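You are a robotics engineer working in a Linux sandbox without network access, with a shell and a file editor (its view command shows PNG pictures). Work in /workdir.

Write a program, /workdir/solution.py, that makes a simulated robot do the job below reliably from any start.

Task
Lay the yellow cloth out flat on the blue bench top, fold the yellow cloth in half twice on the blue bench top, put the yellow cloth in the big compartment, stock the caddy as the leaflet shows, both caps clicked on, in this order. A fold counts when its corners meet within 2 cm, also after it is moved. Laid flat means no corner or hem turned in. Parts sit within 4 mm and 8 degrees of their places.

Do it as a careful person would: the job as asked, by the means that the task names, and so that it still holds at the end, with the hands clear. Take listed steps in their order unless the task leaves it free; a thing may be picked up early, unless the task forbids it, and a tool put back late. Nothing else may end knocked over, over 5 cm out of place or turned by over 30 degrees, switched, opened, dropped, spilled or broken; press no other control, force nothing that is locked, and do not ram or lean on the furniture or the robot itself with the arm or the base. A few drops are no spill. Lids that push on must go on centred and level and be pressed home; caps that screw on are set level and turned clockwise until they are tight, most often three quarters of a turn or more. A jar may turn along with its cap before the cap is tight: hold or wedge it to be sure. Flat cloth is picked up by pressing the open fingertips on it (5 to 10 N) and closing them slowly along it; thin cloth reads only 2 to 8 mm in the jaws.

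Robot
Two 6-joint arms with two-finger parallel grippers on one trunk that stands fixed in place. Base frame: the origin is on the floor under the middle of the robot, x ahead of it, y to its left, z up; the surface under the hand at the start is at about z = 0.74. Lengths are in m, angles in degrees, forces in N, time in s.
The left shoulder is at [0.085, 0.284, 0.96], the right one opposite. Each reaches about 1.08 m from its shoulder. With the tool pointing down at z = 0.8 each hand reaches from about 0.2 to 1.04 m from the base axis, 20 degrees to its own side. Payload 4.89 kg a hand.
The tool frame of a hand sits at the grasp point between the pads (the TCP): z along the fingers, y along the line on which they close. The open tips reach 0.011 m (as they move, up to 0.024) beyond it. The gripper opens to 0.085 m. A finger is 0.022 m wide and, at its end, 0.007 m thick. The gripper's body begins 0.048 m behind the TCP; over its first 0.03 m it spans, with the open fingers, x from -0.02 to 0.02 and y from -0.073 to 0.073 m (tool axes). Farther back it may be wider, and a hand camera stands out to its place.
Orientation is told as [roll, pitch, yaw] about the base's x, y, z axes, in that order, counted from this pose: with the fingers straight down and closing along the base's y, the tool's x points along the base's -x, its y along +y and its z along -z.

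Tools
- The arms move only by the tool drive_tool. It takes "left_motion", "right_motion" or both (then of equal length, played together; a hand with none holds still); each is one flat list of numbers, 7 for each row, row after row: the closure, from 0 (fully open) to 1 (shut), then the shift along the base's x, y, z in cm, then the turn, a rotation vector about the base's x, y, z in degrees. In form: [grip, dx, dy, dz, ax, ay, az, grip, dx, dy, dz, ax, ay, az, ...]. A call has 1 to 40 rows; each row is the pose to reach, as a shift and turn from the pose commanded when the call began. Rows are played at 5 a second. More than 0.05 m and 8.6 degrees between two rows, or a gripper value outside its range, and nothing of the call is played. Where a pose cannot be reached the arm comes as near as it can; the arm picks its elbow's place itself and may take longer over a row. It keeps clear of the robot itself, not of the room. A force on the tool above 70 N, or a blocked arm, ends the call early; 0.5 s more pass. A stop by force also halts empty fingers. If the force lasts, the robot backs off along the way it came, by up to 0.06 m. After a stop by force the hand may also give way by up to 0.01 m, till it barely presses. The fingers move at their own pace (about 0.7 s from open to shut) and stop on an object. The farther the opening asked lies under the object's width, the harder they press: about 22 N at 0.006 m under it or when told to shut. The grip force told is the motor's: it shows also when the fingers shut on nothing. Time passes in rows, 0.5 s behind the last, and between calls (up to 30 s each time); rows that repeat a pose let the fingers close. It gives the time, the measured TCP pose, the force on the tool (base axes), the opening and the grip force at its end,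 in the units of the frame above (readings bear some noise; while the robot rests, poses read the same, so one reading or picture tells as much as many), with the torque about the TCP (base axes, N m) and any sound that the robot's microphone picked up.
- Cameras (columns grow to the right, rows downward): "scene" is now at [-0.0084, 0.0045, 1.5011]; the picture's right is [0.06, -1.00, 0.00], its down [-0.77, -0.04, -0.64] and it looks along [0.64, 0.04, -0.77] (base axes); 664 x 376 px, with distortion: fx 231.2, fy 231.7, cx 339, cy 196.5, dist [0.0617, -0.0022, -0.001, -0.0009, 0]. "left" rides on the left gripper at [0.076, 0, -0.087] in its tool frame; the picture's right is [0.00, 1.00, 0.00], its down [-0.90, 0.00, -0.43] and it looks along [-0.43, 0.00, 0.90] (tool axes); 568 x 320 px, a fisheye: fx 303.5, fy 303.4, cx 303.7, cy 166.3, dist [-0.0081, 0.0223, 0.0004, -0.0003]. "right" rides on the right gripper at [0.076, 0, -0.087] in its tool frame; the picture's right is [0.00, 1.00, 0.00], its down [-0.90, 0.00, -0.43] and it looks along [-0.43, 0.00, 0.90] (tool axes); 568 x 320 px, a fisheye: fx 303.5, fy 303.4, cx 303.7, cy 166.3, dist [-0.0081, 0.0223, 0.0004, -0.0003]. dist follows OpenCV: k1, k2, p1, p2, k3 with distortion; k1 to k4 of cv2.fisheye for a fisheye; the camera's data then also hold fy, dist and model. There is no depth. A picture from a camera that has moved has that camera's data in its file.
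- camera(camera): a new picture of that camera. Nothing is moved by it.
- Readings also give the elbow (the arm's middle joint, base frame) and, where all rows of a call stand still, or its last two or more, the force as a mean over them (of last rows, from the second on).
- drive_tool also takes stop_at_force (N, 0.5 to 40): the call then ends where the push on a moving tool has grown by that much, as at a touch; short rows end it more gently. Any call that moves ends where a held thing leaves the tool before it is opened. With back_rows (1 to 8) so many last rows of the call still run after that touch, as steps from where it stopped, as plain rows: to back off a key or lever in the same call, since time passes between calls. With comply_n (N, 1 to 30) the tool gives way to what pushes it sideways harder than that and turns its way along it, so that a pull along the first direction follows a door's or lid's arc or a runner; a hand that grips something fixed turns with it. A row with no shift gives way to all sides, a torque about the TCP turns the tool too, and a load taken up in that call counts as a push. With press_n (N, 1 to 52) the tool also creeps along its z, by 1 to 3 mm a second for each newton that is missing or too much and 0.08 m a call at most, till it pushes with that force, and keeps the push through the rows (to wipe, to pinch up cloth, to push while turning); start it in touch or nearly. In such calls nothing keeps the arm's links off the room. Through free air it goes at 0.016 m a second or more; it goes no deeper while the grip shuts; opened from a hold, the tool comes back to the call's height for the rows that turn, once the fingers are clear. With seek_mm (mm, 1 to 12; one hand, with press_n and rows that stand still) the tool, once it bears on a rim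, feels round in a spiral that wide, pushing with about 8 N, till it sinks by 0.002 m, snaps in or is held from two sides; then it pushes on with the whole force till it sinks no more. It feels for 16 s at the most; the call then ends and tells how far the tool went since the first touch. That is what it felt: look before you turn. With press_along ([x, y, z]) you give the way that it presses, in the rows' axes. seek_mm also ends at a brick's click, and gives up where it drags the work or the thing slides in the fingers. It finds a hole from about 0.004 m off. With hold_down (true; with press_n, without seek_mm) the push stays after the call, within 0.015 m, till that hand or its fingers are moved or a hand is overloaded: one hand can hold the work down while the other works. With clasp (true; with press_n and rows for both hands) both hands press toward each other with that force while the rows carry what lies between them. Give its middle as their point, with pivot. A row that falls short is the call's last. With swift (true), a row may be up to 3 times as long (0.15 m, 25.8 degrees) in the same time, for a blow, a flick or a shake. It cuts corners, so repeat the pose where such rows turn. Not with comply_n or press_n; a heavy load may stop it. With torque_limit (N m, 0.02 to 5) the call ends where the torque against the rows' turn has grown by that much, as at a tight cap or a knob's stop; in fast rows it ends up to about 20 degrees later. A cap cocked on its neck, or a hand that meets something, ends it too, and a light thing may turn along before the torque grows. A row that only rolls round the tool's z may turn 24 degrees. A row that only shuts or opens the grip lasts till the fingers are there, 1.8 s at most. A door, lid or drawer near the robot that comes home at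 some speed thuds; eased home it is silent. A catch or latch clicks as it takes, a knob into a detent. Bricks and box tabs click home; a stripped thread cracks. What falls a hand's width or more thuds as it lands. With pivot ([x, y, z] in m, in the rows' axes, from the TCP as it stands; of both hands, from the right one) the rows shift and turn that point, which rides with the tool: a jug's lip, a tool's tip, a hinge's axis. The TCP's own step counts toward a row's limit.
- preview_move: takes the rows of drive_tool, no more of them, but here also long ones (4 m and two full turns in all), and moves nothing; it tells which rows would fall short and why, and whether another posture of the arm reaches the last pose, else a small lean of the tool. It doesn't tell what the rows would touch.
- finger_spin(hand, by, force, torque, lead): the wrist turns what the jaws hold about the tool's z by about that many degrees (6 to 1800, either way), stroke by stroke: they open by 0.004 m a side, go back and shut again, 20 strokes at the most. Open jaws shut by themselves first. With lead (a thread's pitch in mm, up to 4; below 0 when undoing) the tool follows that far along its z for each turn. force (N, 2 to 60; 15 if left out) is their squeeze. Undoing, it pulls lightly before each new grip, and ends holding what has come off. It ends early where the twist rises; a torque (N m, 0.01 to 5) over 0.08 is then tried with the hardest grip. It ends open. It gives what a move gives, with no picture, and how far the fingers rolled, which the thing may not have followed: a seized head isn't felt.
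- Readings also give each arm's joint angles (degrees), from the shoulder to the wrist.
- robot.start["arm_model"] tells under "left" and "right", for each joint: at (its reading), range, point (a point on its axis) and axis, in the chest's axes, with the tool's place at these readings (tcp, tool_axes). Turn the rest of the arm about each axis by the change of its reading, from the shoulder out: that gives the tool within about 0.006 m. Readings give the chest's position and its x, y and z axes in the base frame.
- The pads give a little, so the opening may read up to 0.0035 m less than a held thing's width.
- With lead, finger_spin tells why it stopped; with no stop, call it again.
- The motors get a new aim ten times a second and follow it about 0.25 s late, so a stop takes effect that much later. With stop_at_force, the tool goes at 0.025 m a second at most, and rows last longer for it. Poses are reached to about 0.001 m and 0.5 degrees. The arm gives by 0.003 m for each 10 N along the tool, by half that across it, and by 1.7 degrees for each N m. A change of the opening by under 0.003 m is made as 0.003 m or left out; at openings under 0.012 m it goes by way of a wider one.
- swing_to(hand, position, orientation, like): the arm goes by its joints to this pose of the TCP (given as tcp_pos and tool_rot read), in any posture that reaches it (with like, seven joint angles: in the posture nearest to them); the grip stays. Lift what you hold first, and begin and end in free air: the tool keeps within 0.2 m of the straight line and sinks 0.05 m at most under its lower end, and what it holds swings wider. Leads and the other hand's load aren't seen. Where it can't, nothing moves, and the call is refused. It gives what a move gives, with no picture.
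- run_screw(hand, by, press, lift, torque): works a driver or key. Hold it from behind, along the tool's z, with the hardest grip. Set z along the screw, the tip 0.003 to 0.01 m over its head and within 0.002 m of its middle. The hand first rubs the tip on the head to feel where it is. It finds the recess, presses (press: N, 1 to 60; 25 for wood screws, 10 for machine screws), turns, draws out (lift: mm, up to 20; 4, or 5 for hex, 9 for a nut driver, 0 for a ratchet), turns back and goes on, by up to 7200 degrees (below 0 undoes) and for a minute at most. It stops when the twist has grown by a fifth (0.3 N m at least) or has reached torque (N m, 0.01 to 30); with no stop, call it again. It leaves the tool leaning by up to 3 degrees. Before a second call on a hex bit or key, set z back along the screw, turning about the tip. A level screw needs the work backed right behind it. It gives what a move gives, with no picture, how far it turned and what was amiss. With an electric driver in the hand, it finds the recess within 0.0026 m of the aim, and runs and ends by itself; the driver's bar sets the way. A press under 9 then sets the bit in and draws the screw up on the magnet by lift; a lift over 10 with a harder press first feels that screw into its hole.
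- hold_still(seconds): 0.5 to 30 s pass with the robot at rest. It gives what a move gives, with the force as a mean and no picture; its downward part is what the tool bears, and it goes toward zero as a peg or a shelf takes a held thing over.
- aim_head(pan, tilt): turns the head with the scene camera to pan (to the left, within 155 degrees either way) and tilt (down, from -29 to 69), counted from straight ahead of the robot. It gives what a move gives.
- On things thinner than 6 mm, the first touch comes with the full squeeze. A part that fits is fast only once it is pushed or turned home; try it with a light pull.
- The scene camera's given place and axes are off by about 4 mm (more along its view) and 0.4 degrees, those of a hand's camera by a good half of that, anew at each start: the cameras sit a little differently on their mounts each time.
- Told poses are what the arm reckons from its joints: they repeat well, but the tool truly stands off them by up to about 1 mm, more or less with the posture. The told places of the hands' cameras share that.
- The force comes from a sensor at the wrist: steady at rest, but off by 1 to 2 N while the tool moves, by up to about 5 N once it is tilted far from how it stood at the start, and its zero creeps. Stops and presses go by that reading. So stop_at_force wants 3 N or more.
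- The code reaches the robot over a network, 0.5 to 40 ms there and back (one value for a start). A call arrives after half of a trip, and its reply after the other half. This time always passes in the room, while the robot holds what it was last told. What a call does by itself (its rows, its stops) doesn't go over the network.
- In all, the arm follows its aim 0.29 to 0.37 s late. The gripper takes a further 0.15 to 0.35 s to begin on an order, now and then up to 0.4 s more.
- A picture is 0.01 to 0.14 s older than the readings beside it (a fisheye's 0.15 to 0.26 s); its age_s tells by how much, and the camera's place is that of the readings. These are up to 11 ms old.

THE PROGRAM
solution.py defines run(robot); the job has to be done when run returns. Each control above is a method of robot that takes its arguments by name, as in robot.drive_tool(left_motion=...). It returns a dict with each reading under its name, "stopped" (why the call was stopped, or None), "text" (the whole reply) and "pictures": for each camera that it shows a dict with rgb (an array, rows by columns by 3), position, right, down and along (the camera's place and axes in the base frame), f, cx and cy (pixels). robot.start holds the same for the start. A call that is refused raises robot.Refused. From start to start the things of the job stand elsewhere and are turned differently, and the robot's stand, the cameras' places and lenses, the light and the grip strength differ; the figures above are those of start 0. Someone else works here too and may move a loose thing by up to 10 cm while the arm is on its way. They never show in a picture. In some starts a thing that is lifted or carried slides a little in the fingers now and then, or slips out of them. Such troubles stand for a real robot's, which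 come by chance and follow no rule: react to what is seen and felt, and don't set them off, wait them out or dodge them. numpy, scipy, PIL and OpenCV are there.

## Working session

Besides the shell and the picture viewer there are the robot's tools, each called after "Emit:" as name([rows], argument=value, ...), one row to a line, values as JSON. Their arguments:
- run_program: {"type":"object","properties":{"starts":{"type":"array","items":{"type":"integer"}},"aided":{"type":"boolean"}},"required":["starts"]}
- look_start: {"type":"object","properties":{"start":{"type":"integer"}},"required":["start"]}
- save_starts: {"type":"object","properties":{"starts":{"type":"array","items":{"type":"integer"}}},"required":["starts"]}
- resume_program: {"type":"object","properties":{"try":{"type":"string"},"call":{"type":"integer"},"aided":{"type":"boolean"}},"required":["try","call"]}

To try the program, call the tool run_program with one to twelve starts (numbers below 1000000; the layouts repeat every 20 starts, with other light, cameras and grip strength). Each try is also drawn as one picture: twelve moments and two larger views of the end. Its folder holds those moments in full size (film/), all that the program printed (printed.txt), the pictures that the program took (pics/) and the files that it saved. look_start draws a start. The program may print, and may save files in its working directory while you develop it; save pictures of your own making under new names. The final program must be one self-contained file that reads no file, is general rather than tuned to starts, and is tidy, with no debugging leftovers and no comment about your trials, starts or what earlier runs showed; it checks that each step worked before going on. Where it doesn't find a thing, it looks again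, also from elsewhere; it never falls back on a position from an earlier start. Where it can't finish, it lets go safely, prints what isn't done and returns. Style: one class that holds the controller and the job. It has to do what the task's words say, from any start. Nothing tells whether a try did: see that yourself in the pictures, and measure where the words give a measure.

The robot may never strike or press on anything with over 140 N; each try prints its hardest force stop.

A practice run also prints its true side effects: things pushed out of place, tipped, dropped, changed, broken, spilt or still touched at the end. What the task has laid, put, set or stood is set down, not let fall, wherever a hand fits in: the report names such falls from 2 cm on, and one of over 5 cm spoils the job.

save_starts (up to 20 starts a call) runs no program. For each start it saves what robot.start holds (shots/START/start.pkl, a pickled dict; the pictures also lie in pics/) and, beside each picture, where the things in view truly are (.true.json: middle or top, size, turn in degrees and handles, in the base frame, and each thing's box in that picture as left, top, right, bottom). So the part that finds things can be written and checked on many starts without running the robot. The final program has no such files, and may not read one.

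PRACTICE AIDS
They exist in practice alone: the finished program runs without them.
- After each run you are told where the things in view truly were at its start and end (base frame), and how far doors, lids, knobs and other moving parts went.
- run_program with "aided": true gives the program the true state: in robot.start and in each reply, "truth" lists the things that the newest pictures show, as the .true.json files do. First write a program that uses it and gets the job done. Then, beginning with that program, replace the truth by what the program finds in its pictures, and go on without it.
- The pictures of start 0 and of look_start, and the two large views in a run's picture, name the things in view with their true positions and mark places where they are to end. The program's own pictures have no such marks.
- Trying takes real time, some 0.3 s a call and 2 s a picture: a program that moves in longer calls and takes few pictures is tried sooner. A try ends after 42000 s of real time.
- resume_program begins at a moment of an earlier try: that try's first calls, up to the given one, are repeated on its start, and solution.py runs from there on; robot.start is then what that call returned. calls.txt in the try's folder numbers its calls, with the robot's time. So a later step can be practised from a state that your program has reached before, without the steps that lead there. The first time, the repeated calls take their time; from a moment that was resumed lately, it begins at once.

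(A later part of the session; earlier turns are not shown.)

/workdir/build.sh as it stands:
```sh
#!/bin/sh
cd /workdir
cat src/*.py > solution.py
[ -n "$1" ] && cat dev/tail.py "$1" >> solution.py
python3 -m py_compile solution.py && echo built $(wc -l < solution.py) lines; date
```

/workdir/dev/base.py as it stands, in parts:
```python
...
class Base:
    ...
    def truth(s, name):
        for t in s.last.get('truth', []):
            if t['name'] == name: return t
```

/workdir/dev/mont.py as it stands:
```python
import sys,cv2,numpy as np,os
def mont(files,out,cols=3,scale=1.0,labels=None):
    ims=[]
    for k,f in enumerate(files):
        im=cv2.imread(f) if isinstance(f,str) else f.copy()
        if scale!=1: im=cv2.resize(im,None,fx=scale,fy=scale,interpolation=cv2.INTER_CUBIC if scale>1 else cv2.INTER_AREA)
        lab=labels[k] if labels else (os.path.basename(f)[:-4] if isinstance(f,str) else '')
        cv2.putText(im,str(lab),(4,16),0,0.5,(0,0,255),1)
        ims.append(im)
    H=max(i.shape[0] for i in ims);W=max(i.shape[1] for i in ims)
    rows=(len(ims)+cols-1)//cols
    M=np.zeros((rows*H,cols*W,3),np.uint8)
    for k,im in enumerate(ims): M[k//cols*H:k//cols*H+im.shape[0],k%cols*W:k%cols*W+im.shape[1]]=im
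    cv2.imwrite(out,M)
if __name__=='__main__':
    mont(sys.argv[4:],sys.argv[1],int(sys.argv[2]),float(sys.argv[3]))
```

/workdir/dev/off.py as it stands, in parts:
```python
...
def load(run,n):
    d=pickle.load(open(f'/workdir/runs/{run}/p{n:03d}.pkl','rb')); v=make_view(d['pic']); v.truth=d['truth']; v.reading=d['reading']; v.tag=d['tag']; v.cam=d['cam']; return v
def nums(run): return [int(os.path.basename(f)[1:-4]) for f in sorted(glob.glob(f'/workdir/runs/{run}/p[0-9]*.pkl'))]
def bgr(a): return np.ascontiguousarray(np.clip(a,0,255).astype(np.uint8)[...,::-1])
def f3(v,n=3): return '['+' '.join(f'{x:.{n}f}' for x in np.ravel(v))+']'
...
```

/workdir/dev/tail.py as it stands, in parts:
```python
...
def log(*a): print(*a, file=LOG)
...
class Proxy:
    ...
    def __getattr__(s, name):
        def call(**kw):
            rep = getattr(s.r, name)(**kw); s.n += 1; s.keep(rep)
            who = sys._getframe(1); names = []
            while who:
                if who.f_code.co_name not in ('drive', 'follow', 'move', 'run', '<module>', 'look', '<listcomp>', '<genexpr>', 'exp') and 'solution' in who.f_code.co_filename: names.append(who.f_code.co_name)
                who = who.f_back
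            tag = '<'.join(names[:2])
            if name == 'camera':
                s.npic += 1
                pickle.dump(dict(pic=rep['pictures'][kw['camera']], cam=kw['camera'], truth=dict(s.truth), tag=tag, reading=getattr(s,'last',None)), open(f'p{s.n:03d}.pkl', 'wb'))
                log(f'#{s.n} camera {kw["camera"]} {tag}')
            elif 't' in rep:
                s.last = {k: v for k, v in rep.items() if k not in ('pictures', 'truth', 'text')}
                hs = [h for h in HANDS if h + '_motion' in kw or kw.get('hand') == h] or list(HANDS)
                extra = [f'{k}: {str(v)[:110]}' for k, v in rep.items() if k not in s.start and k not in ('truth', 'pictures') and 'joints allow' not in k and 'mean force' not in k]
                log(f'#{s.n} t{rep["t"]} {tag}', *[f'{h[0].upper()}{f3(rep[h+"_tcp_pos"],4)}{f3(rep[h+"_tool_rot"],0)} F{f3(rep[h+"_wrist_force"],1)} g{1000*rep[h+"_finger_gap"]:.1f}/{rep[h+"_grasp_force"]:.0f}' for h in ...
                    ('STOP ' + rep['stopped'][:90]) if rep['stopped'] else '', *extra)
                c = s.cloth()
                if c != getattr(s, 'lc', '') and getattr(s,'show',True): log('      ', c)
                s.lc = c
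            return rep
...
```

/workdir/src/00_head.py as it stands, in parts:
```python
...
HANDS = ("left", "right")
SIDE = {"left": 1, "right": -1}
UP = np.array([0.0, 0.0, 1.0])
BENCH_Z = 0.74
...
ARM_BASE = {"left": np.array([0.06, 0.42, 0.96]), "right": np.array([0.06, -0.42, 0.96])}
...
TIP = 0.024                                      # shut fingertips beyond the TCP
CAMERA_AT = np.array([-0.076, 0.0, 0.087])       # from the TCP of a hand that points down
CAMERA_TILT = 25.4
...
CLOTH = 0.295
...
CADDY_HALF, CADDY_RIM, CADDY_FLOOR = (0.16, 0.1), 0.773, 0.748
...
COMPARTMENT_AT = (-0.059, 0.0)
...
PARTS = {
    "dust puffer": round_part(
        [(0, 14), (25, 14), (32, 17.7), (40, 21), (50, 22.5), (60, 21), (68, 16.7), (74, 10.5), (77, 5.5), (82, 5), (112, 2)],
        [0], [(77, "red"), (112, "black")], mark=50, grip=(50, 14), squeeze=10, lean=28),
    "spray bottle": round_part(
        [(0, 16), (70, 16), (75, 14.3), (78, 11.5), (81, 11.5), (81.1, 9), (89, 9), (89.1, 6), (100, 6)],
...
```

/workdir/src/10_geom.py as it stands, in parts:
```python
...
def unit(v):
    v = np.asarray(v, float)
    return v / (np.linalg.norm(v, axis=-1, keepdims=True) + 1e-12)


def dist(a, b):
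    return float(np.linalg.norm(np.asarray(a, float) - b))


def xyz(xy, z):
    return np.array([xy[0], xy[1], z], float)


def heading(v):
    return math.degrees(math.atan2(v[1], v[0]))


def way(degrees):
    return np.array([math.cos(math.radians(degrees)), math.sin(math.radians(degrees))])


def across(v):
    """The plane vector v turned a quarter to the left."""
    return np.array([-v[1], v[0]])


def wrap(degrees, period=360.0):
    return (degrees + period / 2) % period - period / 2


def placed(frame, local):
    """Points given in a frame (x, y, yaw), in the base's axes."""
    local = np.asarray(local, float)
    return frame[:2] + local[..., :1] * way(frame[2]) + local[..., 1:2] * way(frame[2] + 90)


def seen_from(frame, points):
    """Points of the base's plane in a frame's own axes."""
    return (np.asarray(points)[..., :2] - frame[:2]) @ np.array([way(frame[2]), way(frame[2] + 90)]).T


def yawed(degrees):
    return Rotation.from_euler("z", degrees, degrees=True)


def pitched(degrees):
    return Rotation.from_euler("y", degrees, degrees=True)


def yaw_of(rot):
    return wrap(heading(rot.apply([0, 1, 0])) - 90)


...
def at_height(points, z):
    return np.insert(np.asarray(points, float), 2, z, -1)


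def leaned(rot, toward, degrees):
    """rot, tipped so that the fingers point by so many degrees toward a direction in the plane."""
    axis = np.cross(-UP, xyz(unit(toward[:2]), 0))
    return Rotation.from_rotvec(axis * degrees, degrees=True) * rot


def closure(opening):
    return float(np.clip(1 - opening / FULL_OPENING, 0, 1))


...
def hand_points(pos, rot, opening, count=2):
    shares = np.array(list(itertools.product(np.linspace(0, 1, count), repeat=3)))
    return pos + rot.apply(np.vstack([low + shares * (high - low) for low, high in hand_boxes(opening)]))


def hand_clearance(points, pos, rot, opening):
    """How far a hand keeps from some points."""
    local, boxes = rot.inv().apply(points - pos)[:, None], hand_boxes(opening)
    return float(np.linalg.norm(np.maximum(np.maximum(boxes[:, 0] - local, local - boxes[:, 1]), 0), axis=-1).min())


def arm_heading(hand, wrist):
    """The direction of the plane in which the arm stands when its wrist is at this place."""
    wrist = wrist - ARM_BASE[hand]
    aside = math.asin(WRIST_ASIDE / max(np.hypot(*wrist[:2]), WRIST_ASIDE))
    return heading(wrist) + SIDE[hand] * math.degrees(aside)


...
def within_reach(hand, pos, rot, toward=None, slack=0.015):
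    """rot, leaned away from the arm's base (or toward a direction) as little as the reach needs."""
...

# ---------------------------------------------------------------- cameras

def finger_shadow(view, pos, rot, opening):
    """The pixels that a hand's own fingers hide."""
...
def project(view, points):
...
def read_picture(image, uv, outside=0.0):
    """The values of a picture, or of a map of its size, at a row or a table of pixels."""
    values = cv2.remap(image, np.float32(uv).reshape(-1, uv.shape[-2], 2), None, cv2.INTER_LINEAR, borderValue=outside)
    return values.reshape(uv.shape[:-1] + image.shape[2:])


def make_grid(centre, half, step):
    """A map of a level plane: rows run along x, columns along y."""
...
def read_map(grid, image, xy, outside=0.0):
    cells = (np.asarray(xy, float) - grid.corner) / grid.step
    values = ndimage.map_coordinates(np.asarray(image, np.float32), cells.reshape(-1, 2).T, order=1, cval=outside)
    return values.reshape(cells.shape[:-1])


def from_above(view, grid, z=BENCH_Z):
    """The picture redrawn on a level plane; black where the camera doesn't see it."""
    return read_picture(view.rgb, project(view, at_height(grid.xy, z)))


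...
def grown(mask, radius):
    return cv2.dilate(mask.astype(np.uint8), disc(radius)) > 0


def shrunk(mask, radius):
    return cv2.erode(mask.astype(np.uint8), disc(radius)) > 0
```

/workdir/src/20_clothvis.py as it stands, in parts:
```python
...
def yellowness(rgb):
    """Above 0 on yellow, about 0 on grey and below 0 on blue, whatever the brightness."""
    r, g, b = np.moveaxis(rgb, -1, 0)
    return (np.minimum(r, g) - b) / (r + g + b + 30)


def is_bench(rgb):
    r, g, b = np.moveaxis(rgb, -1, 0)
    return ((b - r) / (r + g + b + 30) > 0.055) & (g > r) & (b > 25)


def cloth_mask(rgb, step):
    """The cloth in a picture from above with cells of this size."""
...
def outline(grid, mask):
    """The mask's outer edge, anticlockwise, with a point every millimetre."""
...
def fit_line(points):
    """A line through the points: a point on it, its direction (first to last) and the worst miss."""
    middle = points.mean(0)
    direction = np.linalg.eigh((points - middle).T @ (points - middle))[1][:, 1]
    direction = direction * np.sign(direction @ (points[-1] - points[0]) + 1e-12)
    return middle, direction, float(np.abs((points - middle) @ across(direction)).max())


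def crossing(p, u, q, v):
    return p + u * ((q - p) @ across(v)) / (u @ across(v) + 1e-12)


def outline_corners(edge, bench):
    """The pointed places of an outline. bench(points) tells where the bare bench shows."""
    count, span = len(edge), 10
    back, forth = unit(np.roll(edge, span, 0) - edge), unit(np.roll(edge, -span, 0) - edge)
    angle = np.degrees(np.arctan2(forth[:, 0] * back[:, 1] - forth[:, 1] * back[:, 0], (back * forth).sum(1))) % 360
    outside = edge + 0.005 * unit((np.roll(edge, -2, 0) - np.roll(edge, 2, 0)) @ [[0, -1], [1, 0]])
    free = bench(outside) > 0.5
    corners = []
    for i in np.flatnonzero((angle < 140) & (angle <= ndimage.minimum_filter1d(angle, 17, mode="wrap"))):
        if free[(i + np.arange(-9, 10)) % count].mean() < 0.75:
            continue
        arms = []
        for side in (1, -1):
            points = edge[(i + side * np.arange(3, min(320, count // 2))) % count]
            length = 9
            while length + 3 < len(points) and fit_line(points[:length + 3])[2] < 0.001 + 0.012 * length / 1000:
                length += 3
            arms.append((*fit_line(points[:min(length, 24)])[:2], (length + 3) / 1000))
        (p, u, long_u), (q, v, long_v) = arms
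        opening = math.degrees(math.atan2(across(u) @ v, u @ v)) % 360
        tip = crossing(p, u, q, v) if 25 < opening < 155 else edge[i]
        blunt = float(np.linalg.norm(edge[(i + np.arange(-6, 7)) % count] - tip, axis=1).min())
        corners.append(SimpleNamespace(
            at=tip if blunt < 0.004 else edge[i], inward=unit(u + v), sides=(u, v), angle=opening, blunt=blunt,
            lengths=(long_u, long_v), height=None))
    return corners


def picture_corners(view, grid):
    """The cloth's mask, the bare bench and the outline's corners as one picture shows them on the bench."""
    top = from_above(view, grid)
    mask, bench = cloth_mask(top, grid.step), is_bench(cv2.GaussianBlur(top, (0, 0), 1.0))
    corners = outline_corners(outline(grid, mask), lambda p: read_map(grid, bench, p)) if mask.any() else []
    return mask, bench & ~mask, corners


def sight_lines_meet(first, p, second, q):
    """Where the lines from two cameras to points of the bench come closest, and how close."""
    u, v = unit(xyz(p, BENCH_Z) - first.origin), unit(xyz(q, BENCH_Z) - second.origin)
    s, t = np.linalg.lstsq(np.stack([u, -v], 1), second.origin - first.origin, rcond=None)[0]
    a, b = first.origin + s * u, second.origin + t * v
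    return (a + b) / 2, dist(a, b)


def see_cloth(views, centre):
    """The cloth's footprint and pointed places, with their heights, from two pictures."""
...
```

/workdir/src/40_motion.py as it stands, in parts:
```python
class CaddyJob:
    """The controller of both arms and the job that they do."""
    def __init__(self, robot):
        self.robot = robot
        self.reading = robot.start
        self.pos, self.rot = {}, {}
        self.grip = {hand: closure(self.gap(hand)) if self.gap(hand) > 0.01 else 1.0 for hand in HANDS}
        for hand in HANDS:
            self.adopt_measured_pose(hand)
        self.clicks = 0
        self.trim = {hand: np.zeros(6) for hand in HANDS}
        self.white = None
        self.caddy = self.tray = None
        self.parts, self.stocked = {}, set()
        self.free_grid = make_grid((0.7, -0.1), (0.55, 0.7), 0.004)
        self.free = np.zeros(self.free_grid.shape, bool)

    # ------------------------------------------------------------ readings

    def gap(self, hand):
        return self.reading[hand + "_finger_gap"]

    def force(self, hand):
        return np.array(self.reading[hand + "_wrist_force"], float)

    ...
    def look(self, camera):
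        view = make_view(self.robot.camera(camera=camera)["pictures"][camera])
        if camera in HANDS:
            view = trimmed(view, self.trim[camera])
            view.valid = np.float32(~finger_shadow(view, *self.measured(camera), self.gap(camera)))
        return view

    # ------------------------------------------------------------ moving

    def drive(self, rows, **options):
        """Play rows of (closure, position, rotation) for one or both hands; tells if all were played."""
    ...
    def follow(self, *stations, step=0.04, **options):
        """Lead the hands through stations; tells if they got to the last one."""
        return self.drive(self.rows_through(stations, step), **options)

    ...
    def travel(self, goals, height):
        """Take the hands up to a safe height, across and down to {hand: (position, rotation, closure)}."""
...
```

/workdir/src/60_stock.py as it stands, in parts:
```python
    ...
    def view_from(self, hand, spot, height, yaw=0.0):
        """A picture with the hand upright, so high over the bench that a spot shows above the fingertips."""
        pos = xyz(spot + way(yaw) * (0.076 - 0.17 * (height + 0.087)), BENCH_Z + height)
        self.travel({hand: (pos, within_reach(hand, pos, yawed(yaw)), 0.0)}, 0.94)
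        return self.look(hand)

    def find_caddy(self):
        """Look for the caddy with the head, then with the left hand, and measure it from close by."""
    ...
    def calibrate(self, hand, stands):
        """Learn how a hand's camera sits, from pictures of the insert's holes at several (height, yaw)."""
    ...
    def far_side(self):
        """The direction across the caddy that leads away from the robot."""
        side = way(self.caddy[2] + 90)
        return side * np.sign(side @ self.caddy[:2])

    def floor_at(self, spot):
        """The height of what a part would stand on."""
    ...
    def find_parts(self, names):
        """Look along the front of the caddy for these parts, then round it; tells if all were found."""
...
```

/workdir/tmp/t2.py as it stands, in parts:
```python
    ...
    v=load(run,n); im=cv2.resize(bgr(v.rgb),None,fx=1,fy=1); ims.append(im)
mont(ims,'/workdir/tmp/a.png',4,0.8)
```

```bash
cd /workdir; python3 - <<'E'
s=open('src/20_clothvis.py').read()
a=s.index('def picture_corners'); b=s.index('def sight_lines_meet')
s=s[:a]+'''def picture_corners(view, grid):
    """The cloth's mask, where there is none for sure, and its outline's corners, as one picture shows them."""
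    mask = cloth_mask(from_above(view, grid), grid.step)
    bare = (read_picture(view.valid, project(view, at_height(grid.xy, BENCH_Z))) > 0.9) & ~mask
    return mask, bare, outline_corners(outline(grid, mask), lambda p: read_map(grid, bare, p)) if mask.any() else []


'''+s[b:]
s=s.replace('''def outline_corners(edge, bench):
    """The pointed places of an outline. bench(points) tells where the bare bench shows."""''','''def outline_corners(edge, bare):
    """The pointed places of an outline. bare(points) tells where the cloth is seen to end."""''').replace("free = bench(outside) > 0.5","free = bare(outside) > 0.5")
s=s.replace("bench_a","bare_a").replace("bench_b","bare_b")
a=s.index("            corners.append(SimpleNamespace(\n                at=point[:2]")
s=s[:a]+'''            corners.append(SimpleNamespace(at=point[:2], inward=unit(a.inward + b.inward),
                                           odds=true_corner_odds(a, b, point[2] - BENCH_Z)))
    mask, edge = parts[0], outline(grid, parts[0])
    centre = grid.xy[mask].mean(0)
    for angle in range(0, 360, 30):
        tip = edge[np.argmax(edge @ way(angle))]
        if all(dist(tip, corner.at) > 0.03 for corner in corners):
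            near = grid.xy[mask & (np.linalg.norm(grid.xy - tip, axis=-1) < 0.03)]
            corners.append(SimpleNamespace(at=tip, inward=unit(near.mean(0) - tip), odds=0.0))
    return SimpleNamespace(grid=grid, mask=mask, edge=edge, corners=corners, centre=centre, quad=fit_quad(edge),
                           spread=mask.sum() * (grid.step / CLOTH) ** 2)


def true_corner_odds(first, second, height):
    """Near 1 for a pointed place that two pictures show like one of the cloth's own corners, free and flat."""
    angle, blunt = (first.angle + second.angle) / 2, (first.blunt + second.blunt) / 2
    square = math.exp(-((angle - 90) / 22) ** 2 - ((first.angle - second.angle) / 25) ** 2)
    low = 1 / (1 + (max(height - 0.004, 0) / 0.014) ** 2)
    sharp = 1 / (1 + (max(blunt - 0.002, 0) / 0.0015) ** 2)
    roomy = min(1.0, 0.4 + np.maximum(first.lengths, second.lengths).min() / 0.04)
    return square * low * sharp * roomy


def fit_quad(edge):
    """Four straight sides for an outline: their corners, anticlockwise, and how far the outline strays from them."""
    corners = cv2.boxPoints(cv2.minAreaRect(np.float32(1000 * edge))).astype(float) / 1000
    if across(corners[1] - corners[0]) @ (corners[2] - corners[1]) < 0:
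        corners = corners[::-1]
    for _ in range(2):
        lines = []
        for a, b in zip(corners, np.roll(corners, -1, 0)):
            along, inward = seen_from(np.r_[a, heading(b - a)], edge).T
            points = edge[(np.abs(along / dist(a, b) - 0.5) < 0.4) & (np.abs(inward) < 0.03)]
            if len(points) < 0.5 * dist(a, b) / 0.001:
                return None
            lines.append(fit_line(points))
        corners = np.array([crossing(*before[:2], *line[:2]) for before, line in zip(lines[-1:] + lines, lines)])
    return SimpleNamespace(corners=corners, sides=np.linalg.norm(np.roll(corners, -1, 0) - corners, axis=1),
                           wavy=max(line[2] for line in lines),
                           blunt=max(np.linalg.norm(edge - corner, axis=1).min() for corner in corners))


def unevenness(cloth):
    """How far the cloth is from lying flat, with no corner or hem turned in; under 1 it does."""
    quad = cloth.quad
    if quad is None:
        return np.inf
    return max(quad.blunt / 0.0055, quad.wavy / 0.005, np.ptp(quad.sides) / 0.009, (CLOTH - quad.sides.min()) / 0.012)


def runs_along(cloth, a, b):
    """The share of the straight line between two places that follows the cloth's outline."""
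    line = np.linspace(a, b, 20)
    return float((np.linalg.norm(line[:, None] - cloth.edge[::3], axis=-1).min(1) < 0.009).mean())


def has_moved(cloth, view, spot):
    """Tells if a picture shows the cloth's outline near a spot elsewhere than it was."""
    grid = make_grid(spot, 0.08, 0.002)
    top, was = from_above(view, grid, BENCH_Z + 0.003), read_map(cloth.grid, cloth.mask, grid.xy) > 0.5
    return bool(shrunk(np.where(was, is_bench(top), yellowness(top) > 0.17), 3).sum() > 25)
'''
open('src/20_clothvis.py','w').write(s)
s=open('src/40_motion.py').read()
s=s.replace('''        self.free = np.zeros(self.free_grid.shape, bool)
''','''        self.free = np.zeros(self.free_grid.shape, bool)
        self.zone = self.cloth_at = None
''').replace("make_grid((0.7, -0.1), (0.55, 0.7), 0.004)","make_grid((0.7, 0.0), (0.55, 0.8), 0.004)")
s=s.replace('''self.gap(camera)))
        return view''','''self.gap(camera)))
        if self.zone is None:
            top = cv2.GaussianBlur(from_above(view, self.free_grid), (0, 0), 0.6)
            self.free |= is_bench(top) | grown(cloth_mask(top, self.free_grid.step), 2)
        return view''')
open('src/40_motion.py','w').write(s)
s=open('src/10_geom.py').read()
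s=s.replace('''# ---------------------------------------------------------------- cameras
''','''def tips_at(hand, tip, rot):
    """The pose that has the shut fingertips at a place, leaning as far as the reach needs."""
    rot = within_reach(hand, tip + TIP * rot.apply(UP), rot, slack=0.02)
    return tip + TIP * rot.apply(UP), rot


# ---------------------------------------------------------------- cameras
''')
open('src/10_geom.py','w').write(s)
E
cat > src/50_cloth.py <<'E'

    # ------------------------------------------------------------ looking at the cloth

    def spot_cloth(self, view):
        """The cloth's middle and breadth, roughly, in one picture."""
        mask = cloth_mask(from_above(view, self.free_grid, BENCH_Z + 0.005), self.free_grid.step)
        if mask.sum() * self.free_grid.step ** 2 < 0.003:
            return None
        points = self.free_grid.xy[mask]
        return (points.min(0) + points.max(0)) / 2, float(np.ptp(points, axis=0).max())

    def search_cloth(self):
        """Look for the cloth with the head, then with each hand."""
        self.travel({hand: (xyz((0.42, 0.55 * SIDE[hand]), 1.05), yawed(0), 0.0) for hand in HANDS}, 0.95)
        found = self.spot_cloth(self.look("scene"))
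        for hand, x in itertools.product(HANDS[::-1], (0.45, 0.7)):
            found = found or self.spot_cloth(self.view_from(hand, np.array([x, 0.25 * SIDE[hand]]), 0.4))
        return found

    def view_cloth(self, aside):
        """A picture from straight above, a little to one side, with the left hand out of the way."""
        centre, breadth = self.cloth_at
        height = float(np.clip(1.6 * breadth, 0.33, 0.5))
        rot = leaned(yawed(-90), way(90), CAMERA_TILT)
        pos = xyz(centre + height * np.array([aside, -0.21]), BENCH_Z + height) - rot.apply(CAMERA_AT)
        goals = {"right": (pos, within_reach("right", pos, rot), 0.0)}
        if self.pos["left"][1] < centre[1] + 0.35:
            goals["left"] = np.array([0.45, centre[1] + 0.45, 1.05]), yawed(0), 0.0
        self.travel(goals, 0.9)
        return self.look("right")

    def survey_cloth(self):
        """The cloth as two pictures show it; looks again from elsewhere if it isn't where it was left."""
        for _ in range(4):
            self.cloth_at = self.cloth_at or self.search_cloth()
            if self.cloth_at is None:
                return None
            first, (centre, breadth) = self.view_cloth(-0.16), self.cloth_at
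            self.cloth_at = self.spot_cloth(first)
            if self.cloth_at and abs(self.cloth_at[0][1] - centre[1]) + (self.cloth_at[1] - breadth) / 2 < 0.045:
                cloth = see_cloth([first, self.view_cloth(0.16)], self.cloth_at[0])
                if cloth:
                    return cloth
        return None

    def choose_zone(self):
        """The middle of a free piece of bench to lay the cloth on, with room beyond it to draw the cloth along."""
        grid = self.free_grid
        self.free = ndimage.binary_closing(self.free, iterations=3)
        for pose in self.parts.values():
            self.free &= np.linalg.norm(grid.xy - pose[0][:2], axis=-1) > 0.04
        for margin in np.arange(0.09, -0.1, -0.01):
            ahead, aside = CLOTH + 0.09 + 2 * min(margin, 0.06), CLOTH + 2 * margin
            fits = ndimage.minimum_filter(self.free, (round(ahead / grid.step), round(aside / grid.step)), mode="constant")
            fits &= np.linalg.norm(grid.xy - ARM_BASE["right"][:2], axis=-1) < 0.8
            if fits.any():
                places = grid.xy[fits] - [0.045, 0]
                self.zone = places[np.argmin(np.linalg.norm(places - [0.0, 0.0], axis=1))]
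                return True
        return False

    # ------------------------------------------------------------ handling the cloth

    def tip_of(self, hand):
        return self.pos[hand] - TIP * self.rot[hand].apply(UP)

    def has_cloth(self, hand):
        return self.grip[hand] == 1.0 and self.gap(hand) > 0.0007

    def pinch_turns(self, grasps, turn=0.0):
        """For {hand: (spot, closing direction, opening)}, rotations that keep the hands clear, also after a turn."""
        obstacles, choices = self.obstacles(), {}
        for hand, (spot, closing, opening) in grasps.items():
            tip, choices[hand] = xyz(spot, self.floor_at(spot) + 0.004), []
            near = obstacles[np.linalg.norm(obstacles[:, :2] - spot, axis=1) < 0.25]
            for flip, pitch in itertools.product((-90, 90), (0, -10, 10, -20, 20)):
                upright = yawed(heading(closing) + flip) * pitched(pitch)
                pos, rot = tips_at(hand, tip, upright)
                wrist = wrap(heading(closing) + flip - arm_heading(hand, pos))
                cost = abs(pitch) / 40 + math.degrees((rot * upright.inv()).magnitude()) / 8 + abs(wrist) / 1000
                if max(abs(wrist), abs(wrist + turn)) < 150 and (
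                        len(near) == 0 or hand_clearance(near, pos, rot, opening) > 0.006):
                    choices[hand].append((cost, pos, rot, opening))
        best = (3.0, None)
        for chosen in itertools.product(*choices.values()):
            cost = sum(choice[0] for choice in chosen)
            if len(chosen) == 2 and cost < best[0]:
                room = min(hand_clearance(hand_points(*a[1:], 4), *b[1:]) for a, b in (chosen, chosen[::-1]))
                cost += 40 * max(0.05 - room, 0) + 3 * (room < 0.015)
            if cost < best[0]:
                best = cost, {hand: choice[2] for hand, choice in zip(grasps, chosen)}
        return best[1]

    def pinch(self, grasps, rots, force=7, unmoved=None):
        """Press the open hands on the cloth and shut them; with a survey given, only if the cloth still lies so."""
        def station(hands, up, opening=True):
            tips = {hand: xyz(grasps[hand][0], self.floor_at(grasps[hand][0]) + up) for hand in hands}
            return {hand: (tips[hand] + TIP * rots[hand].apply(UP), rots[hand], closure(grasps[hand][2]) if opening else None)
                    for hand in hands}

        if not self.travel(station(grasps, 0.05), 0.9):
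            return False
        empty = list(grasps)
        for attempt in range(2):
            self.follow(station(empty, 0.015), step=0.02)
            if not self.follow(station(empty, 0.004), step=0.005):
                break
            if unmoved and not attempt and any(has_moved(unmoved, self.look(hand), grasps[hand][0]) for hand in empty):
                break
            self.drive({hand: [(grip, self.pos[hand], self.rot[hand]) for grip in (self.grip[hand],) * 2 + (1.0, 1.0)]
                        for hand in empty}, press_n=force + 2 * attempt, press_along=[0, 0, -1])
            self.follow(station(empty, 0.025, opening=False), step=0.012)
            empty = [hand for hand in grasps if not self.has_cloth(hand)]
            if not empty:
                return True
            self.follow(station(empty, 0.025))
        self.follow(station(grasps, 0.01, opening=False), step=0.012)
        self.let_go(grasps)
        return False

    def let_go(self, hands, opening=0.04):
        self.follow({hand: (None, None, closure(opening)) for hand in hands})
        self.follow({hand: (self.pos[hand] + 0.06 * UP,) for hand in hands}, step=0.02)

    def carry(self, *stations, step=0.03):
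        """Follow stations with the cloth; if a hand loses it on the way, go on with the other."""
        for station in [None] + [stations[-1]] * 2:
            if self.follow(*(stations if station is None else [station]), step=step):
                return True
            if max(np.linalg.norm(self.force(hand)) for hand in stations[0]) > 15:
                break
        return False

    def swing_cloth(self, middle, line, height):
        """Lift the held cloth and take both hands, as one, to a middle, with the left toward a heading."""
        tips, rots = {hand: self.tip_of(hand) for hand in HANDS}, dict(self.rot)
        start = (tips["left"] + tips["right"]) / 2
        turn = wrap(line - heading(tips["left"] - tips["right"]))
        stations = []
        for share in np.linspace(0, 1, 5):
            z = min(height, start[2] + 0.13 + 1.5 * share * (height - start[2]))
            centre, rot = xyz(start + share * (xyz(middle, 0) - start), z), yawed(share * turn)
            stations.append({hand: tips_at(hand, centre + xyz(rot.apply(tips[hand] - start), 0), rot * rots[hand])
                             for hand in HANDS})
        return self.carry(*stations), {hand: yawed(turn) * rots[hand] for hand in HANDS}

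    def pull_taut(self):
        """Draw the hands apart till the cloth between them is straight."""
        line = unit(self.tip_of("left") - self.tip_of("right"))
        more = line * (0.37 - dist(self.tip_of("left"), self.tip_of("right"))) / 2
        self.follow({hand: (self.pos[hand] + SIDE[hand] * more,) for hand in HANDS}, step=0.005, stop_at_force=3)
        tension = max((self.force("right") - self.force("left")) @ line / 2, 0)
        self.follow({hand: (self.pos[hand] - SIDE[hand] * line * (0.001 + 0.0005 * tension),) for hand in HANDS})

    def lay_down(self, ends, rots, forward, hang, slide, floor=BENCH_Z):
        """Lower the hanging cloth while drawing it forward, so that it trails flat behind the hands."""
        path = ((hang + slide, hang + 0.03), (hang + slide, hang + 0.004), (hang - 0.008, hang - 0.02),
                (0.45 * hang, 0.42 * hang), (0.015, 0.015), (0, 0.009))
        stations = [{hand: tips_at(hand, xyz(end - back * forward, floor + up), rots[hand]) for hand, end in ends.items()}
                    for back, up in path]
        return self.carry(stations[0]) and self.carry(*stations[1:], step=0.02)

    def pair_ends(self, middle, line):
        half = way(line) * dist(self.tip_of("left")[:2], self.tip_of("right")[:2]) / 2
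        return {hand: middle + SIDE[hand] * half for hand in HANDS}

    # ------------------------------------------------------------ laying the cloth flat

    def point_grasp(self, cloth, corner):
        """A pinch across a pointed place, as near its tip as both fingers find cloth."""
        closing = across(corner.inward)
        for depth in np.arange(0.016, 0.045, 0.002):
            spot = corner.at + depth * corner.inward
            if read_map(cloth.grid, cloth.mask, [spot + 0.024 * closing, spot - 0.024 * closing]).min() > 0.5:
                return spot, closing, 0.045
        return corner.at + 0.028 * corner.inward, closing, 0.06

    def choose_pair(self, cloth, tried):
        """The two places to hold for spreading the cloth: grasps, rotations, and whether they are a whole hem's ends."""
        pairs = []
        for a, b in itertools.permutations(cloth.corners, 2):
            apart, hem = dist(a.at, b.at), runs_along(cloth, a.at, b.at)
            if apart > 0.14 and (a.at - b.at) @ [-0.18, 1] > 0:
                worth = (a.odds + 0.06) * (b.odds + 0.06) * (1 + 2 * hem ** 2) * min(apart, 0.24)
                worth *= (0.05 if apart > 1.05 * CLOTH else 1) * (1 + 0.3 * unit(a.at - b.at)[1])
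                worth *= 0.4 ** sum(dist(corner.at, spot) < 0.03 for corner in (a, b) for spot in tried)
                pairs.append((worth, a, b, hem > 0.9 and abs(apart / CLOTH - 0.98) < 0.05 and min(a.odds, b.odds) > 0.15))
        for _, a, b, whole in sorted(pairs, key=lambda pair: -pair[0])[:8]:
            line = unit(a.at - b.at)
            inward = across(line) * np.sign(across(line) @ (cloth.centre - a.at))
            grasps = {hand: (corner.at - SIDE[hand] * 0.014 * line + 0.015 * inward, inward, 0.04) if whole
                      else self.point_grasp(cloth, corner) for hand, corner in zip(HANDS, (a, b))}
            on_bench = read_map(self.free_grid, self.free, [spot for spot, _, _ in grasps.values()]).min() > 0.5
            rots = on_bench and self.pinch_turns(grasps, wrap(90 - heading(line)))
            if rots:
                return grasps, rots, whole
        return None

    def iron_hem(self, forward):
        """Stroke out the hem that the hands have just let go of."""
        starts = {hand: xyz(self.tip_of(hand)[:2] + 0.008 * forward, BENCH_Z) for hand in HANDS}
        rots = dict(self.rot)
        self.follow(*({hand: (*tips_at(hand, starts[hand] + up * UP, rots[hand]), 1.0) for hand in HANDS}
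                      for up in (0.04, 0.03, 0.004)), step=0.012)
        stroke = {hand: xyz(forward + [0, 0.1 * SIDE[hand]], 0) for hand in HANDS}
        self.drive({hand: [(1.0, self.pos[hand] + length * stroke[hand], self.rot[hand])
                           for length in (0, 0, 0, 0, 0.01, 0.02, 0.03, 0.042)] for hand in HANDS},
                   press_n=4, press_along=[0, 0, -1])
        self.follow({hand: (self.pos[hand] + 0.06 * UP,) for hand in HANDS}, step=0.02)

    def spread_out(self, whole):
        """Hang the pinched cloth between the hands and lay it on the free piece of bench."""
        forward = way(180)
        hang, slide = (CLOTH - 0.03, 0.05) if whole else (CLOTH + 0.03, 0.08)
        end = self.zone + forward * (CLOTH / 2 - 0.035)
        lifted, rots = self.swing_cloth(end - forward * (hang + slide), 90, BENCH_Z + hang + 0.03)
        if lifted and not whole and all(map(self.has_cloth, HANDS)):
            self.pull_taut()
        laid = lifted and self.lay_down(self.pair_ends(end, 90), rots, forward, hang, slide)
        self.let_go(HANDS, 0.045)
        if laid and whole:
            self.iron_hem(forward)
        self.cloth_at = self.zone, CLOTH + 0.03

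    def shake_out(self, cloth, tried):
        """Lift the cloth by one place with one hand and draw it out on the free piece of bench."""
        corners = sorted(cloth.corners, key=lambda corner: sum(dist(corner.at, spot) < 0.04 for spot in tried) - corner.odds)
        for corner in corners:
            hand = "right" if corner.at[1] < self.zone[1] + 0.3 else "left"
            grasps = {hand: self.point_grasp(cloth, corner)}
            rots = self.pinch_turns(grasps)
            if rots:
                break
        else:
            return
        tried.append(corner.at)
        if self.pinch(grasps, rots):
            self.carry({hand: tips_at(hand, xyz(self.tip_of(hand), BENCH_Z + 0.46), rots[hand])})
            self.lay_down({hand: self.zone - [0.13, 0]}, rots, way(180), 0.4, 0.02)
            self.let_go([hand])
            self.cloth_at = self.zone + [0.05, 0], 0.4
            tried.clear()

    def lay_flat(self):
        """Spread the cloth again and again till it lies flat; gives its survey."""
        tried, widest, stalls = [], 0.0, 0
        for attempt in range(16):
            cloth = self.survey_cloth()
            if cloth is None or (self.zone is None and not self.choose_zone()):
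                return None
            if unevenness(cloth) < 1 + 0.1 * max(attempt - 6, 0):
                return cloth
            stalls = 0 if cloth.spread > min(widest + 0.06, 0.8) else stalls + 1
            widest = max(widest, cloth.spread)
            plan = self.choose_pair(cloth, tried) if stalls < 3 else None
            if plan is None:
                self.shake_out(cloth, tried)
                widest, stalls = 0.0, 0
            elif self.pinch(*plan[:2]):
                self.spread_out(plan[2])
                tried.clear()
            else:
                tried += [spot for spot, _, _ in plan[0].values()]
        return None

    # ------------------------------------------------------------ folding and stowing the cloth

    def fold(self, cloth, side, line, forward, end, opening, force):
        """Lift the cloth by the middles of a side and the one opposite, and lay it down so that it folds between them."""
        corners = np.roll(cloth.quad.corners, -side, 0)
        middles = sorted([corners[:2].mean(0), corners[2:].mean(0)], key=lambda spot: -spot @ way(line))
        inward = unit(middles[1] - middles[0])
        turn = wrap(line - heading(-inward))
        ahead = way(heading(forward) - turn)
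        grasps = {}
        for hand, middle in zip(HANDS, middles):
            along, aside = seen_from(np.r_[middle, heading(SIDE[hand] * inward)], cloth.edge).T
            hem = np.median(along[(np.abs(aside) < 0.025) & (np.abs(along) < 0.03)])
            grasps[hand] = middle + SIDE[hand] * inward * (hem + 0.015) - 0.0025 * ahead, ahead, opening
        rots = self.pinch_turns(grasps, turn)
        if not rots or not self.pinch(grasps, rots, force, unmoved=cloth):
            return False
        lifted, rots = self.swing_cloth(end - 0.18 * forward, line, BENCH_Z + 0.16)
        laid = lifted and self.lay_down(self.pair_ends(end, line), rots, forward, 0.13, 0.05)
        self.let_go(HANDS, 0.03)
        self.cloth_at = end - 0.07 * forward, CLOTH
        return laid

    def fold_once(self, cloth):
        sides = np.roll(cloth.quad.corners, -1, 0) - cloth.quad.corners
        return self.fold(cloth, np.argmax(np.abs(sides[:, 1])), 180, way(90), self.zone + [0.0, 0.07], 0.04, 7)

    def fold_again(self, cloth):
        return self.fold(cloth, np.argmax(cloth.quad.sides), 90, way(0), self.zone + [0.1, 0.02], 0.045, 9)

    def stow(self, cloth):
        """Take the folded cloth by its last crease and lay it into the big compartment."""
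        corners = cloth.quad.corners
        crease = np.argmax((np.roll(corners, -1, 0) - corners)[:, 1] / cloth.quad.sides)
        right, left = corners[crease], corners[(crease + 1) % 4]
        line, grasps = unit(left - right), {}
        for hand, corner in zip(HANDS, (left, right)):
            spot = corner - SIDE[hand] * 0.017 * line
            out, aside = seen_from(np.r_[spot, heading(line) - 90], cloth.edge).T
            grasps[hand] = spot - across(line) * (out[np.abs(aside) < 0.011].max() - 0.016), across(line), 0.044
        forward = self.far_side()
        rots = self.pinch_turns(grasps, wrap(heading(forward) + 90 - heading(line)))
        if not rots or not self.pinch(grasps, rots, 9, unmoved=cloth):
            return False
        end, line = placed(self.caddy, COMPARTMENT_AT) + 0.058 * forward, heading(forward) + 90
        lifted, rots = self.swing_cloth(cloth.centre, line, 1.03)
        if not (lifted and all(map(self.has_cloth, HANDS))):
            end, forward = self.zone, way(line - 90)
        ends = self.pair_ends(end, line)
        rots["right"] = within_reach("right", xyz(ends["right"], 0.85), rots["right"], way(line))
        self.carry({hand: tips_at(hand, xyz(ends[hand] - 0.14 * forward, 1.03), rots[hand]) for hand in HANDS})
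        laid = self.lay_down(ends, rots, forward, 0.12, 0.023, CADDY_FLOOR)
        self.let_go(HANDS, 0.022)
        self.cloth_at = end - 0.06 * forward, 0.2
        return laid
E
cat > dev/common.py <<'E'
TN={'tube cap':'swab tube cap'}
def st(p,n):
    t=p.truth.get(TN.get(n,n))
    return f"{n}: {f3(np.array(t['centre'])*1000,0)} z{t['foot_top_z']} tilt {t['tilt']}" if t else n+' ?'
def spy(name, fmt=lambda r: ''):
    f=globals()[name]
    def g(*a,**k):
        t0=time.process_time(); r=f(*a,**k); log('   ..',name,fmt(r),'%.1fs'%(time.process_time()-t0)); return r
    globals()[name]=g
def spym(j,name,fmt=str):
    f=getattr(j,name)
    def g(*a,**k):
        r=f(*a,**k); log('  >',name,*[x for x in a if isinstance(x,str)],'->',fmt(r)); return r
    setattr(j,name,g)
def spread(p):
    if 'yellow cloth' not in p.truth: return ''
    C=corners(p); D=np.linalg.norm(C[:,None]-C[None],axis=-1); return f3(D[np.triu_indices(4,1)]*1000,0)+' open %.2f'%p.truth['yellow cloth']['lies_open']
def near(p,q):
    if 'yellow cloth' not in p.truth: return f3(q*1000,0)
    d=np.linalg.norm(corners(p)[:,:2]-q,axis=1); return 'c%d+%.0f'%(d.argmin(),d.min()*1000)
def watch(j,p):
    def sv(c):
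        if c is None: return None
        q=c.quad
        return '%.2f '%c.spread+('' if q is None else f3(q.sides*1000,0)+' wavy %.1f blunt %.1f u %.2f '%(q.wavy*1000,q.blunt*1000,unevenness(c)))+'| '+spread(p)
    spym(j,'survey_cloth',sv)
    spym(j,'choose_pair',lambda r:r and ' '.join(near(p,g[0])+'(%.0f)'%yaw_of(r[1][h]) for h,g in r[0].items())+(' whole' if r[2] else ''))
    spym(j,'pinch',lambda r:f'{r} {j.gap("left")*1000:.1f} {j.gap("right")*1000:.1f}')
    spym(j,'pull_taut',lambda r:'%.3f'%dist(j.tip_of('left'),j.tip_of('right')))
    spym(j,'lay_down',lambda r:f'{r} {j.gap("left")*1000:.1f} {j.gap("right")*1000:.1f}')
    spym(j,'choose_zone',lambda r:f3(j.zone))
    for n in ('shake_out','fold_once','fold_again','stow','lower_in','in_place','click_on','put_back','find_parts','carry_over','calibrate','find_caddy'): spym(j,n)
    for n in ('pick_up','take_aim'): spym(j,n,lambda r:None if r is None else f3(r*1000,1))
    spy('fit_caddy',lambda r:f3(r[0],4)+f3(r[1]*1000,1)+'%.2f'%r[2]); spy('has_moved',str)
E
cat > dev/x14.py <<'E'
def exp(j, p):
    p.show=False; watch(j,p)
    j.cloth_at=j.search_cloth()
    j.find_caddy(); j.calibrate('left',[(0.18,0),(0.15,-80),(0.15,80),(0.32,0)]); j.find_parts(list(PARTS))
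    j.travel({'left':(np.array([0.42,0.62,1.05]),yawed(0))},0.95)
    j.calibrate('right',[(0.18,60),(0.32,0),(0.2,-20)])
    c=j.lay_flat(); log('RES flat',c is not None,spread(p))
    if c is None: return
    for step in (j.fold_once,j.fold_again,j.stow):
        ok=step(c); c=j.survey_cloth(); log('RES',ok,spread(p))
        if c is None or c.quad is None: return
E
sed -i 's#cat dev/tail.py "$1"#cat dev/tail.py dev/common.py "$1"#' build.sh; sed -i "s/'<genexpr>', 'exp')/'<genexpr>', 'exp', 'g', 'travel', 'carry')/" dev/tail.py
./build.sh dev/x14.py
cat > tmp/a.py <<'E'
exec(open('/workdir/dev/off.py').read())
import time
class R: 
    start={f'{h}_{k}':v for h in HANDS for k,v in dict(finger_gap=.08,tcp_pos=[0,0,1],tool_rot=[0,0,0],wrist_force=[0,0,0]).items()}
def lv(run,n):
    v=load(run,n); r=v.reading; h=v.cam
    v.valid=np.float32(~finger_shadow(v,np.array(r[h+'_tcp_pos']),Rotation.from_euler('xyz',r[h+'_tool_rot'],degrees=True),r[h+'_finger_gap'])); return v
for d in sorted(glob.glob('runs/006_*')):
    run=os.path.basename(d); ns=[n for n in nums(run) if load(run,n).cam=='right']
    for k,(a,b) in enumerate(list(zip(ns[::2],ns[1::2]))[:4]):
        V=[lv(run,a),lv(run,b)]; t=V[1].truth['yellow cloth']
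        if k and t['lies_open']<.4: continue
        t0=time.time(); c=see_cloth(V,t['centre'][:2]); t1=time.time()
        j=CaddyJob(R); cad=V[1].truth['cleaning caddy']; j.caddy=np.r_[cad['centre'][:2],cad['yaw']]; j.free[:]=True
        r=j.choose_pair(c,[]); C=np.array(t['own_corners'])[:,:2]
        near=lambda q:'c%d+%.0f'%(np.linalg.norm(C-q,axis=1).argmin(),np.linalg.norm(C-q,axis=1).min()*1000)
        print(run,k,'%.2f u%.1f'%(c.spread,unevenness(c)),r and [(near(g[0]),g[2],f3(r[1][h].as_euler('xyz',degrees=True),0)) for h,g in r[0].items()],r and r[2],'%.1f %.1f'%(t1-t0,time.time()-t1))
E
python3 tmp/a.py
```

```text
built 1580 lines
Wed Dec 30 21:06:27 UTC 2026
006_start0 0 0.18 u19.2 [('c2+31', 0.06, '[1 19 -82]'), ('c3+46', 0.045, '[0 -20 -66]')] False 0.3 0.0
006_start1 0 0.21 u15.5 [('c2+24', 0.06, '[-0 -10 18]'), ('c0+27', 0.045, '[-0 -20 5]')] False 0.3 0.0
006_start13 0 0.21 uinf [('c0+31', 0.045, '[0 -20 15]'), ('c1+61', 0.045, '[0 0 95]')] False 0.3 0.1
006_start14 0 0.17 uinf [('c2+25', 0.06, '[0 0 -40]'), ('c3+19', 0.045, '[-0 -20 42]')] False 0.2 0.0
006_start14 2 0.98 u1.9 [('c1+17', 0.04, '[0 0 3]'), ('c2+21', 0.04, '[0 0 3]')] True 0.3 0.0
006_start15 0 0.24 uinf [('c2+24', 0.045, '[0 -20 -81]'), ('c0+61', 0.045, '[0 10 -75]')] False 0.2 0.0
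006_start15 2 0.41 uinf [('c0+65', 0.045, '[-0 10 65]'), ('c3+20', 0.06, '[0 10 -7]')] False 0.2 0.1
006_start18 0 0.18 uinf [('c2+32', 0.06, '[0 10 -103]'), ('c3+23', 0.045, '[0 -20 55]')] False 0.2 0.0
006_start18 1 0.83 uinf [('c1+17', 0.04, '[0 0 -97]'), ('c2+23', 0.04, '[0 0 83]')] True 0.2 0.0
006_start18 2 0.86 uinf [('c0+18', 0.04, '[0 0 -85]'), ('c3+25', 0.04, '[0 0 95]')] True 0.3 0.0
006_start18 3 0.99 u1.6 [('c0+40', 0.045, '[0 0 -1]'), ('c3+27', 0.045, '[0 0 40]')] False 0.3 0.0
006_start2 0 0.20 u20.5 [('c2+25', 0.06, '[0 -20 -67]'), ('c3+18', 0.045, '[-0 -20 52]')] False 0.2 0.0
006_start7 0 0.18 u18.1 [('c2+27', 0.06, '[0 -10 -87]'), ('c0+24', 0.045, '[0 0 13]')] False 0.2 0.0
006_start9 0 0.27 u17.2 [('c2+23', 0.045, '[-0 -20 -82]'), ('c3+29', 0.045, '[0 0 59]')] False 0.3 0.0
```

```bash
cd /workdir; ./build.sh dev/x14.py; cat > dev/rs.sh <<'E'
#!/bin/sh
# summary of runs: rs.sh 020 [pattern]
for r in /workdir/runs/$1_*; do echo "== $(basename $r)"; grep -E "${2:-RES|  > |wall|Error|STOP}" $r/log.txt | grep -v -E "(carry_over|in_place|lower_in|click_on|calibrate [a-z]*|find_caddy|find_parts) .*True|pull_taut.*STOP" | sed 's/  > //; s/survey_cloth ->/S/; s/choose_pair ->/P/' | cut -c1-${3:-125}; done
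E
chmod +x dev/rs.sh
cat > dev/sv.py <<'E'
# sv.py RUNPREFIX [maxcols] [starts...] : montage of survey pictures, one row a start
exec(open('/workdir/dev/off.py').read())
pre=sys.argv[1]; M=int(sys.argv[2]) if len(sys.argv)>2 else 8; rows=[]; S=int(os.environ.get('S',190))
for d in sorted(glob.glob(f'/workdir/runs/{pre}_*')):
    run=os.path.basename(d)
    if len(sys.argv)>3 and run.split('start')[1] not in sys.argv[3:]: continue
    L=open(d+'/log.txt').read().split('\n'); row=[]; last=None
    for l in L:
        if 'camera right' in l and 'view_cloth' in l: last=int(l.split()[0][1:])
        if '> survey_cloth' in l and last:
            v=load(run,last); m=cloth_mask(from_above(v,make_grid(v.origin,0.45,0.004)),0.004); P=make_grid(v.origin,0.45,0.004).xy[m]
            cen=(P.min(0)+P.max(0))/2 if len(P) else v.origin; half=0.21
            g=make_grid(cen,half,2*half/S); im=bgr(from_above(v,g)[::-1,::-1]); px=lambda p:tuple(int(x) for x in (np.array(g.shape)-1-(np.array(p[:2])-g.corner)/g.step)[::-1])
            t=v.truth.get('yellow cloth')
            for k,p in enumerate(t['own_corners'] if t else []): cv2.putText(im,str(k),px(p),0,0.4,(0,0,255),1); cv2.circle(im,px(p),2,(0,0,255),-1)
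            cv2.putText(im,run[9:]+f' #{last}',(2,12),0,0.45,(255,255,255),1); row.append(im); last=None
    if row: row=row[:M]; rows.append(np.hstack(row+[row[0]*0]*(M-len(row))))
cv2.imwrite('/workdir/tmp/a.png',np.vstack(rows))
E
```

```text
built 1580 lines
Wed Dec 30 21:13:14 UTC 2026
```

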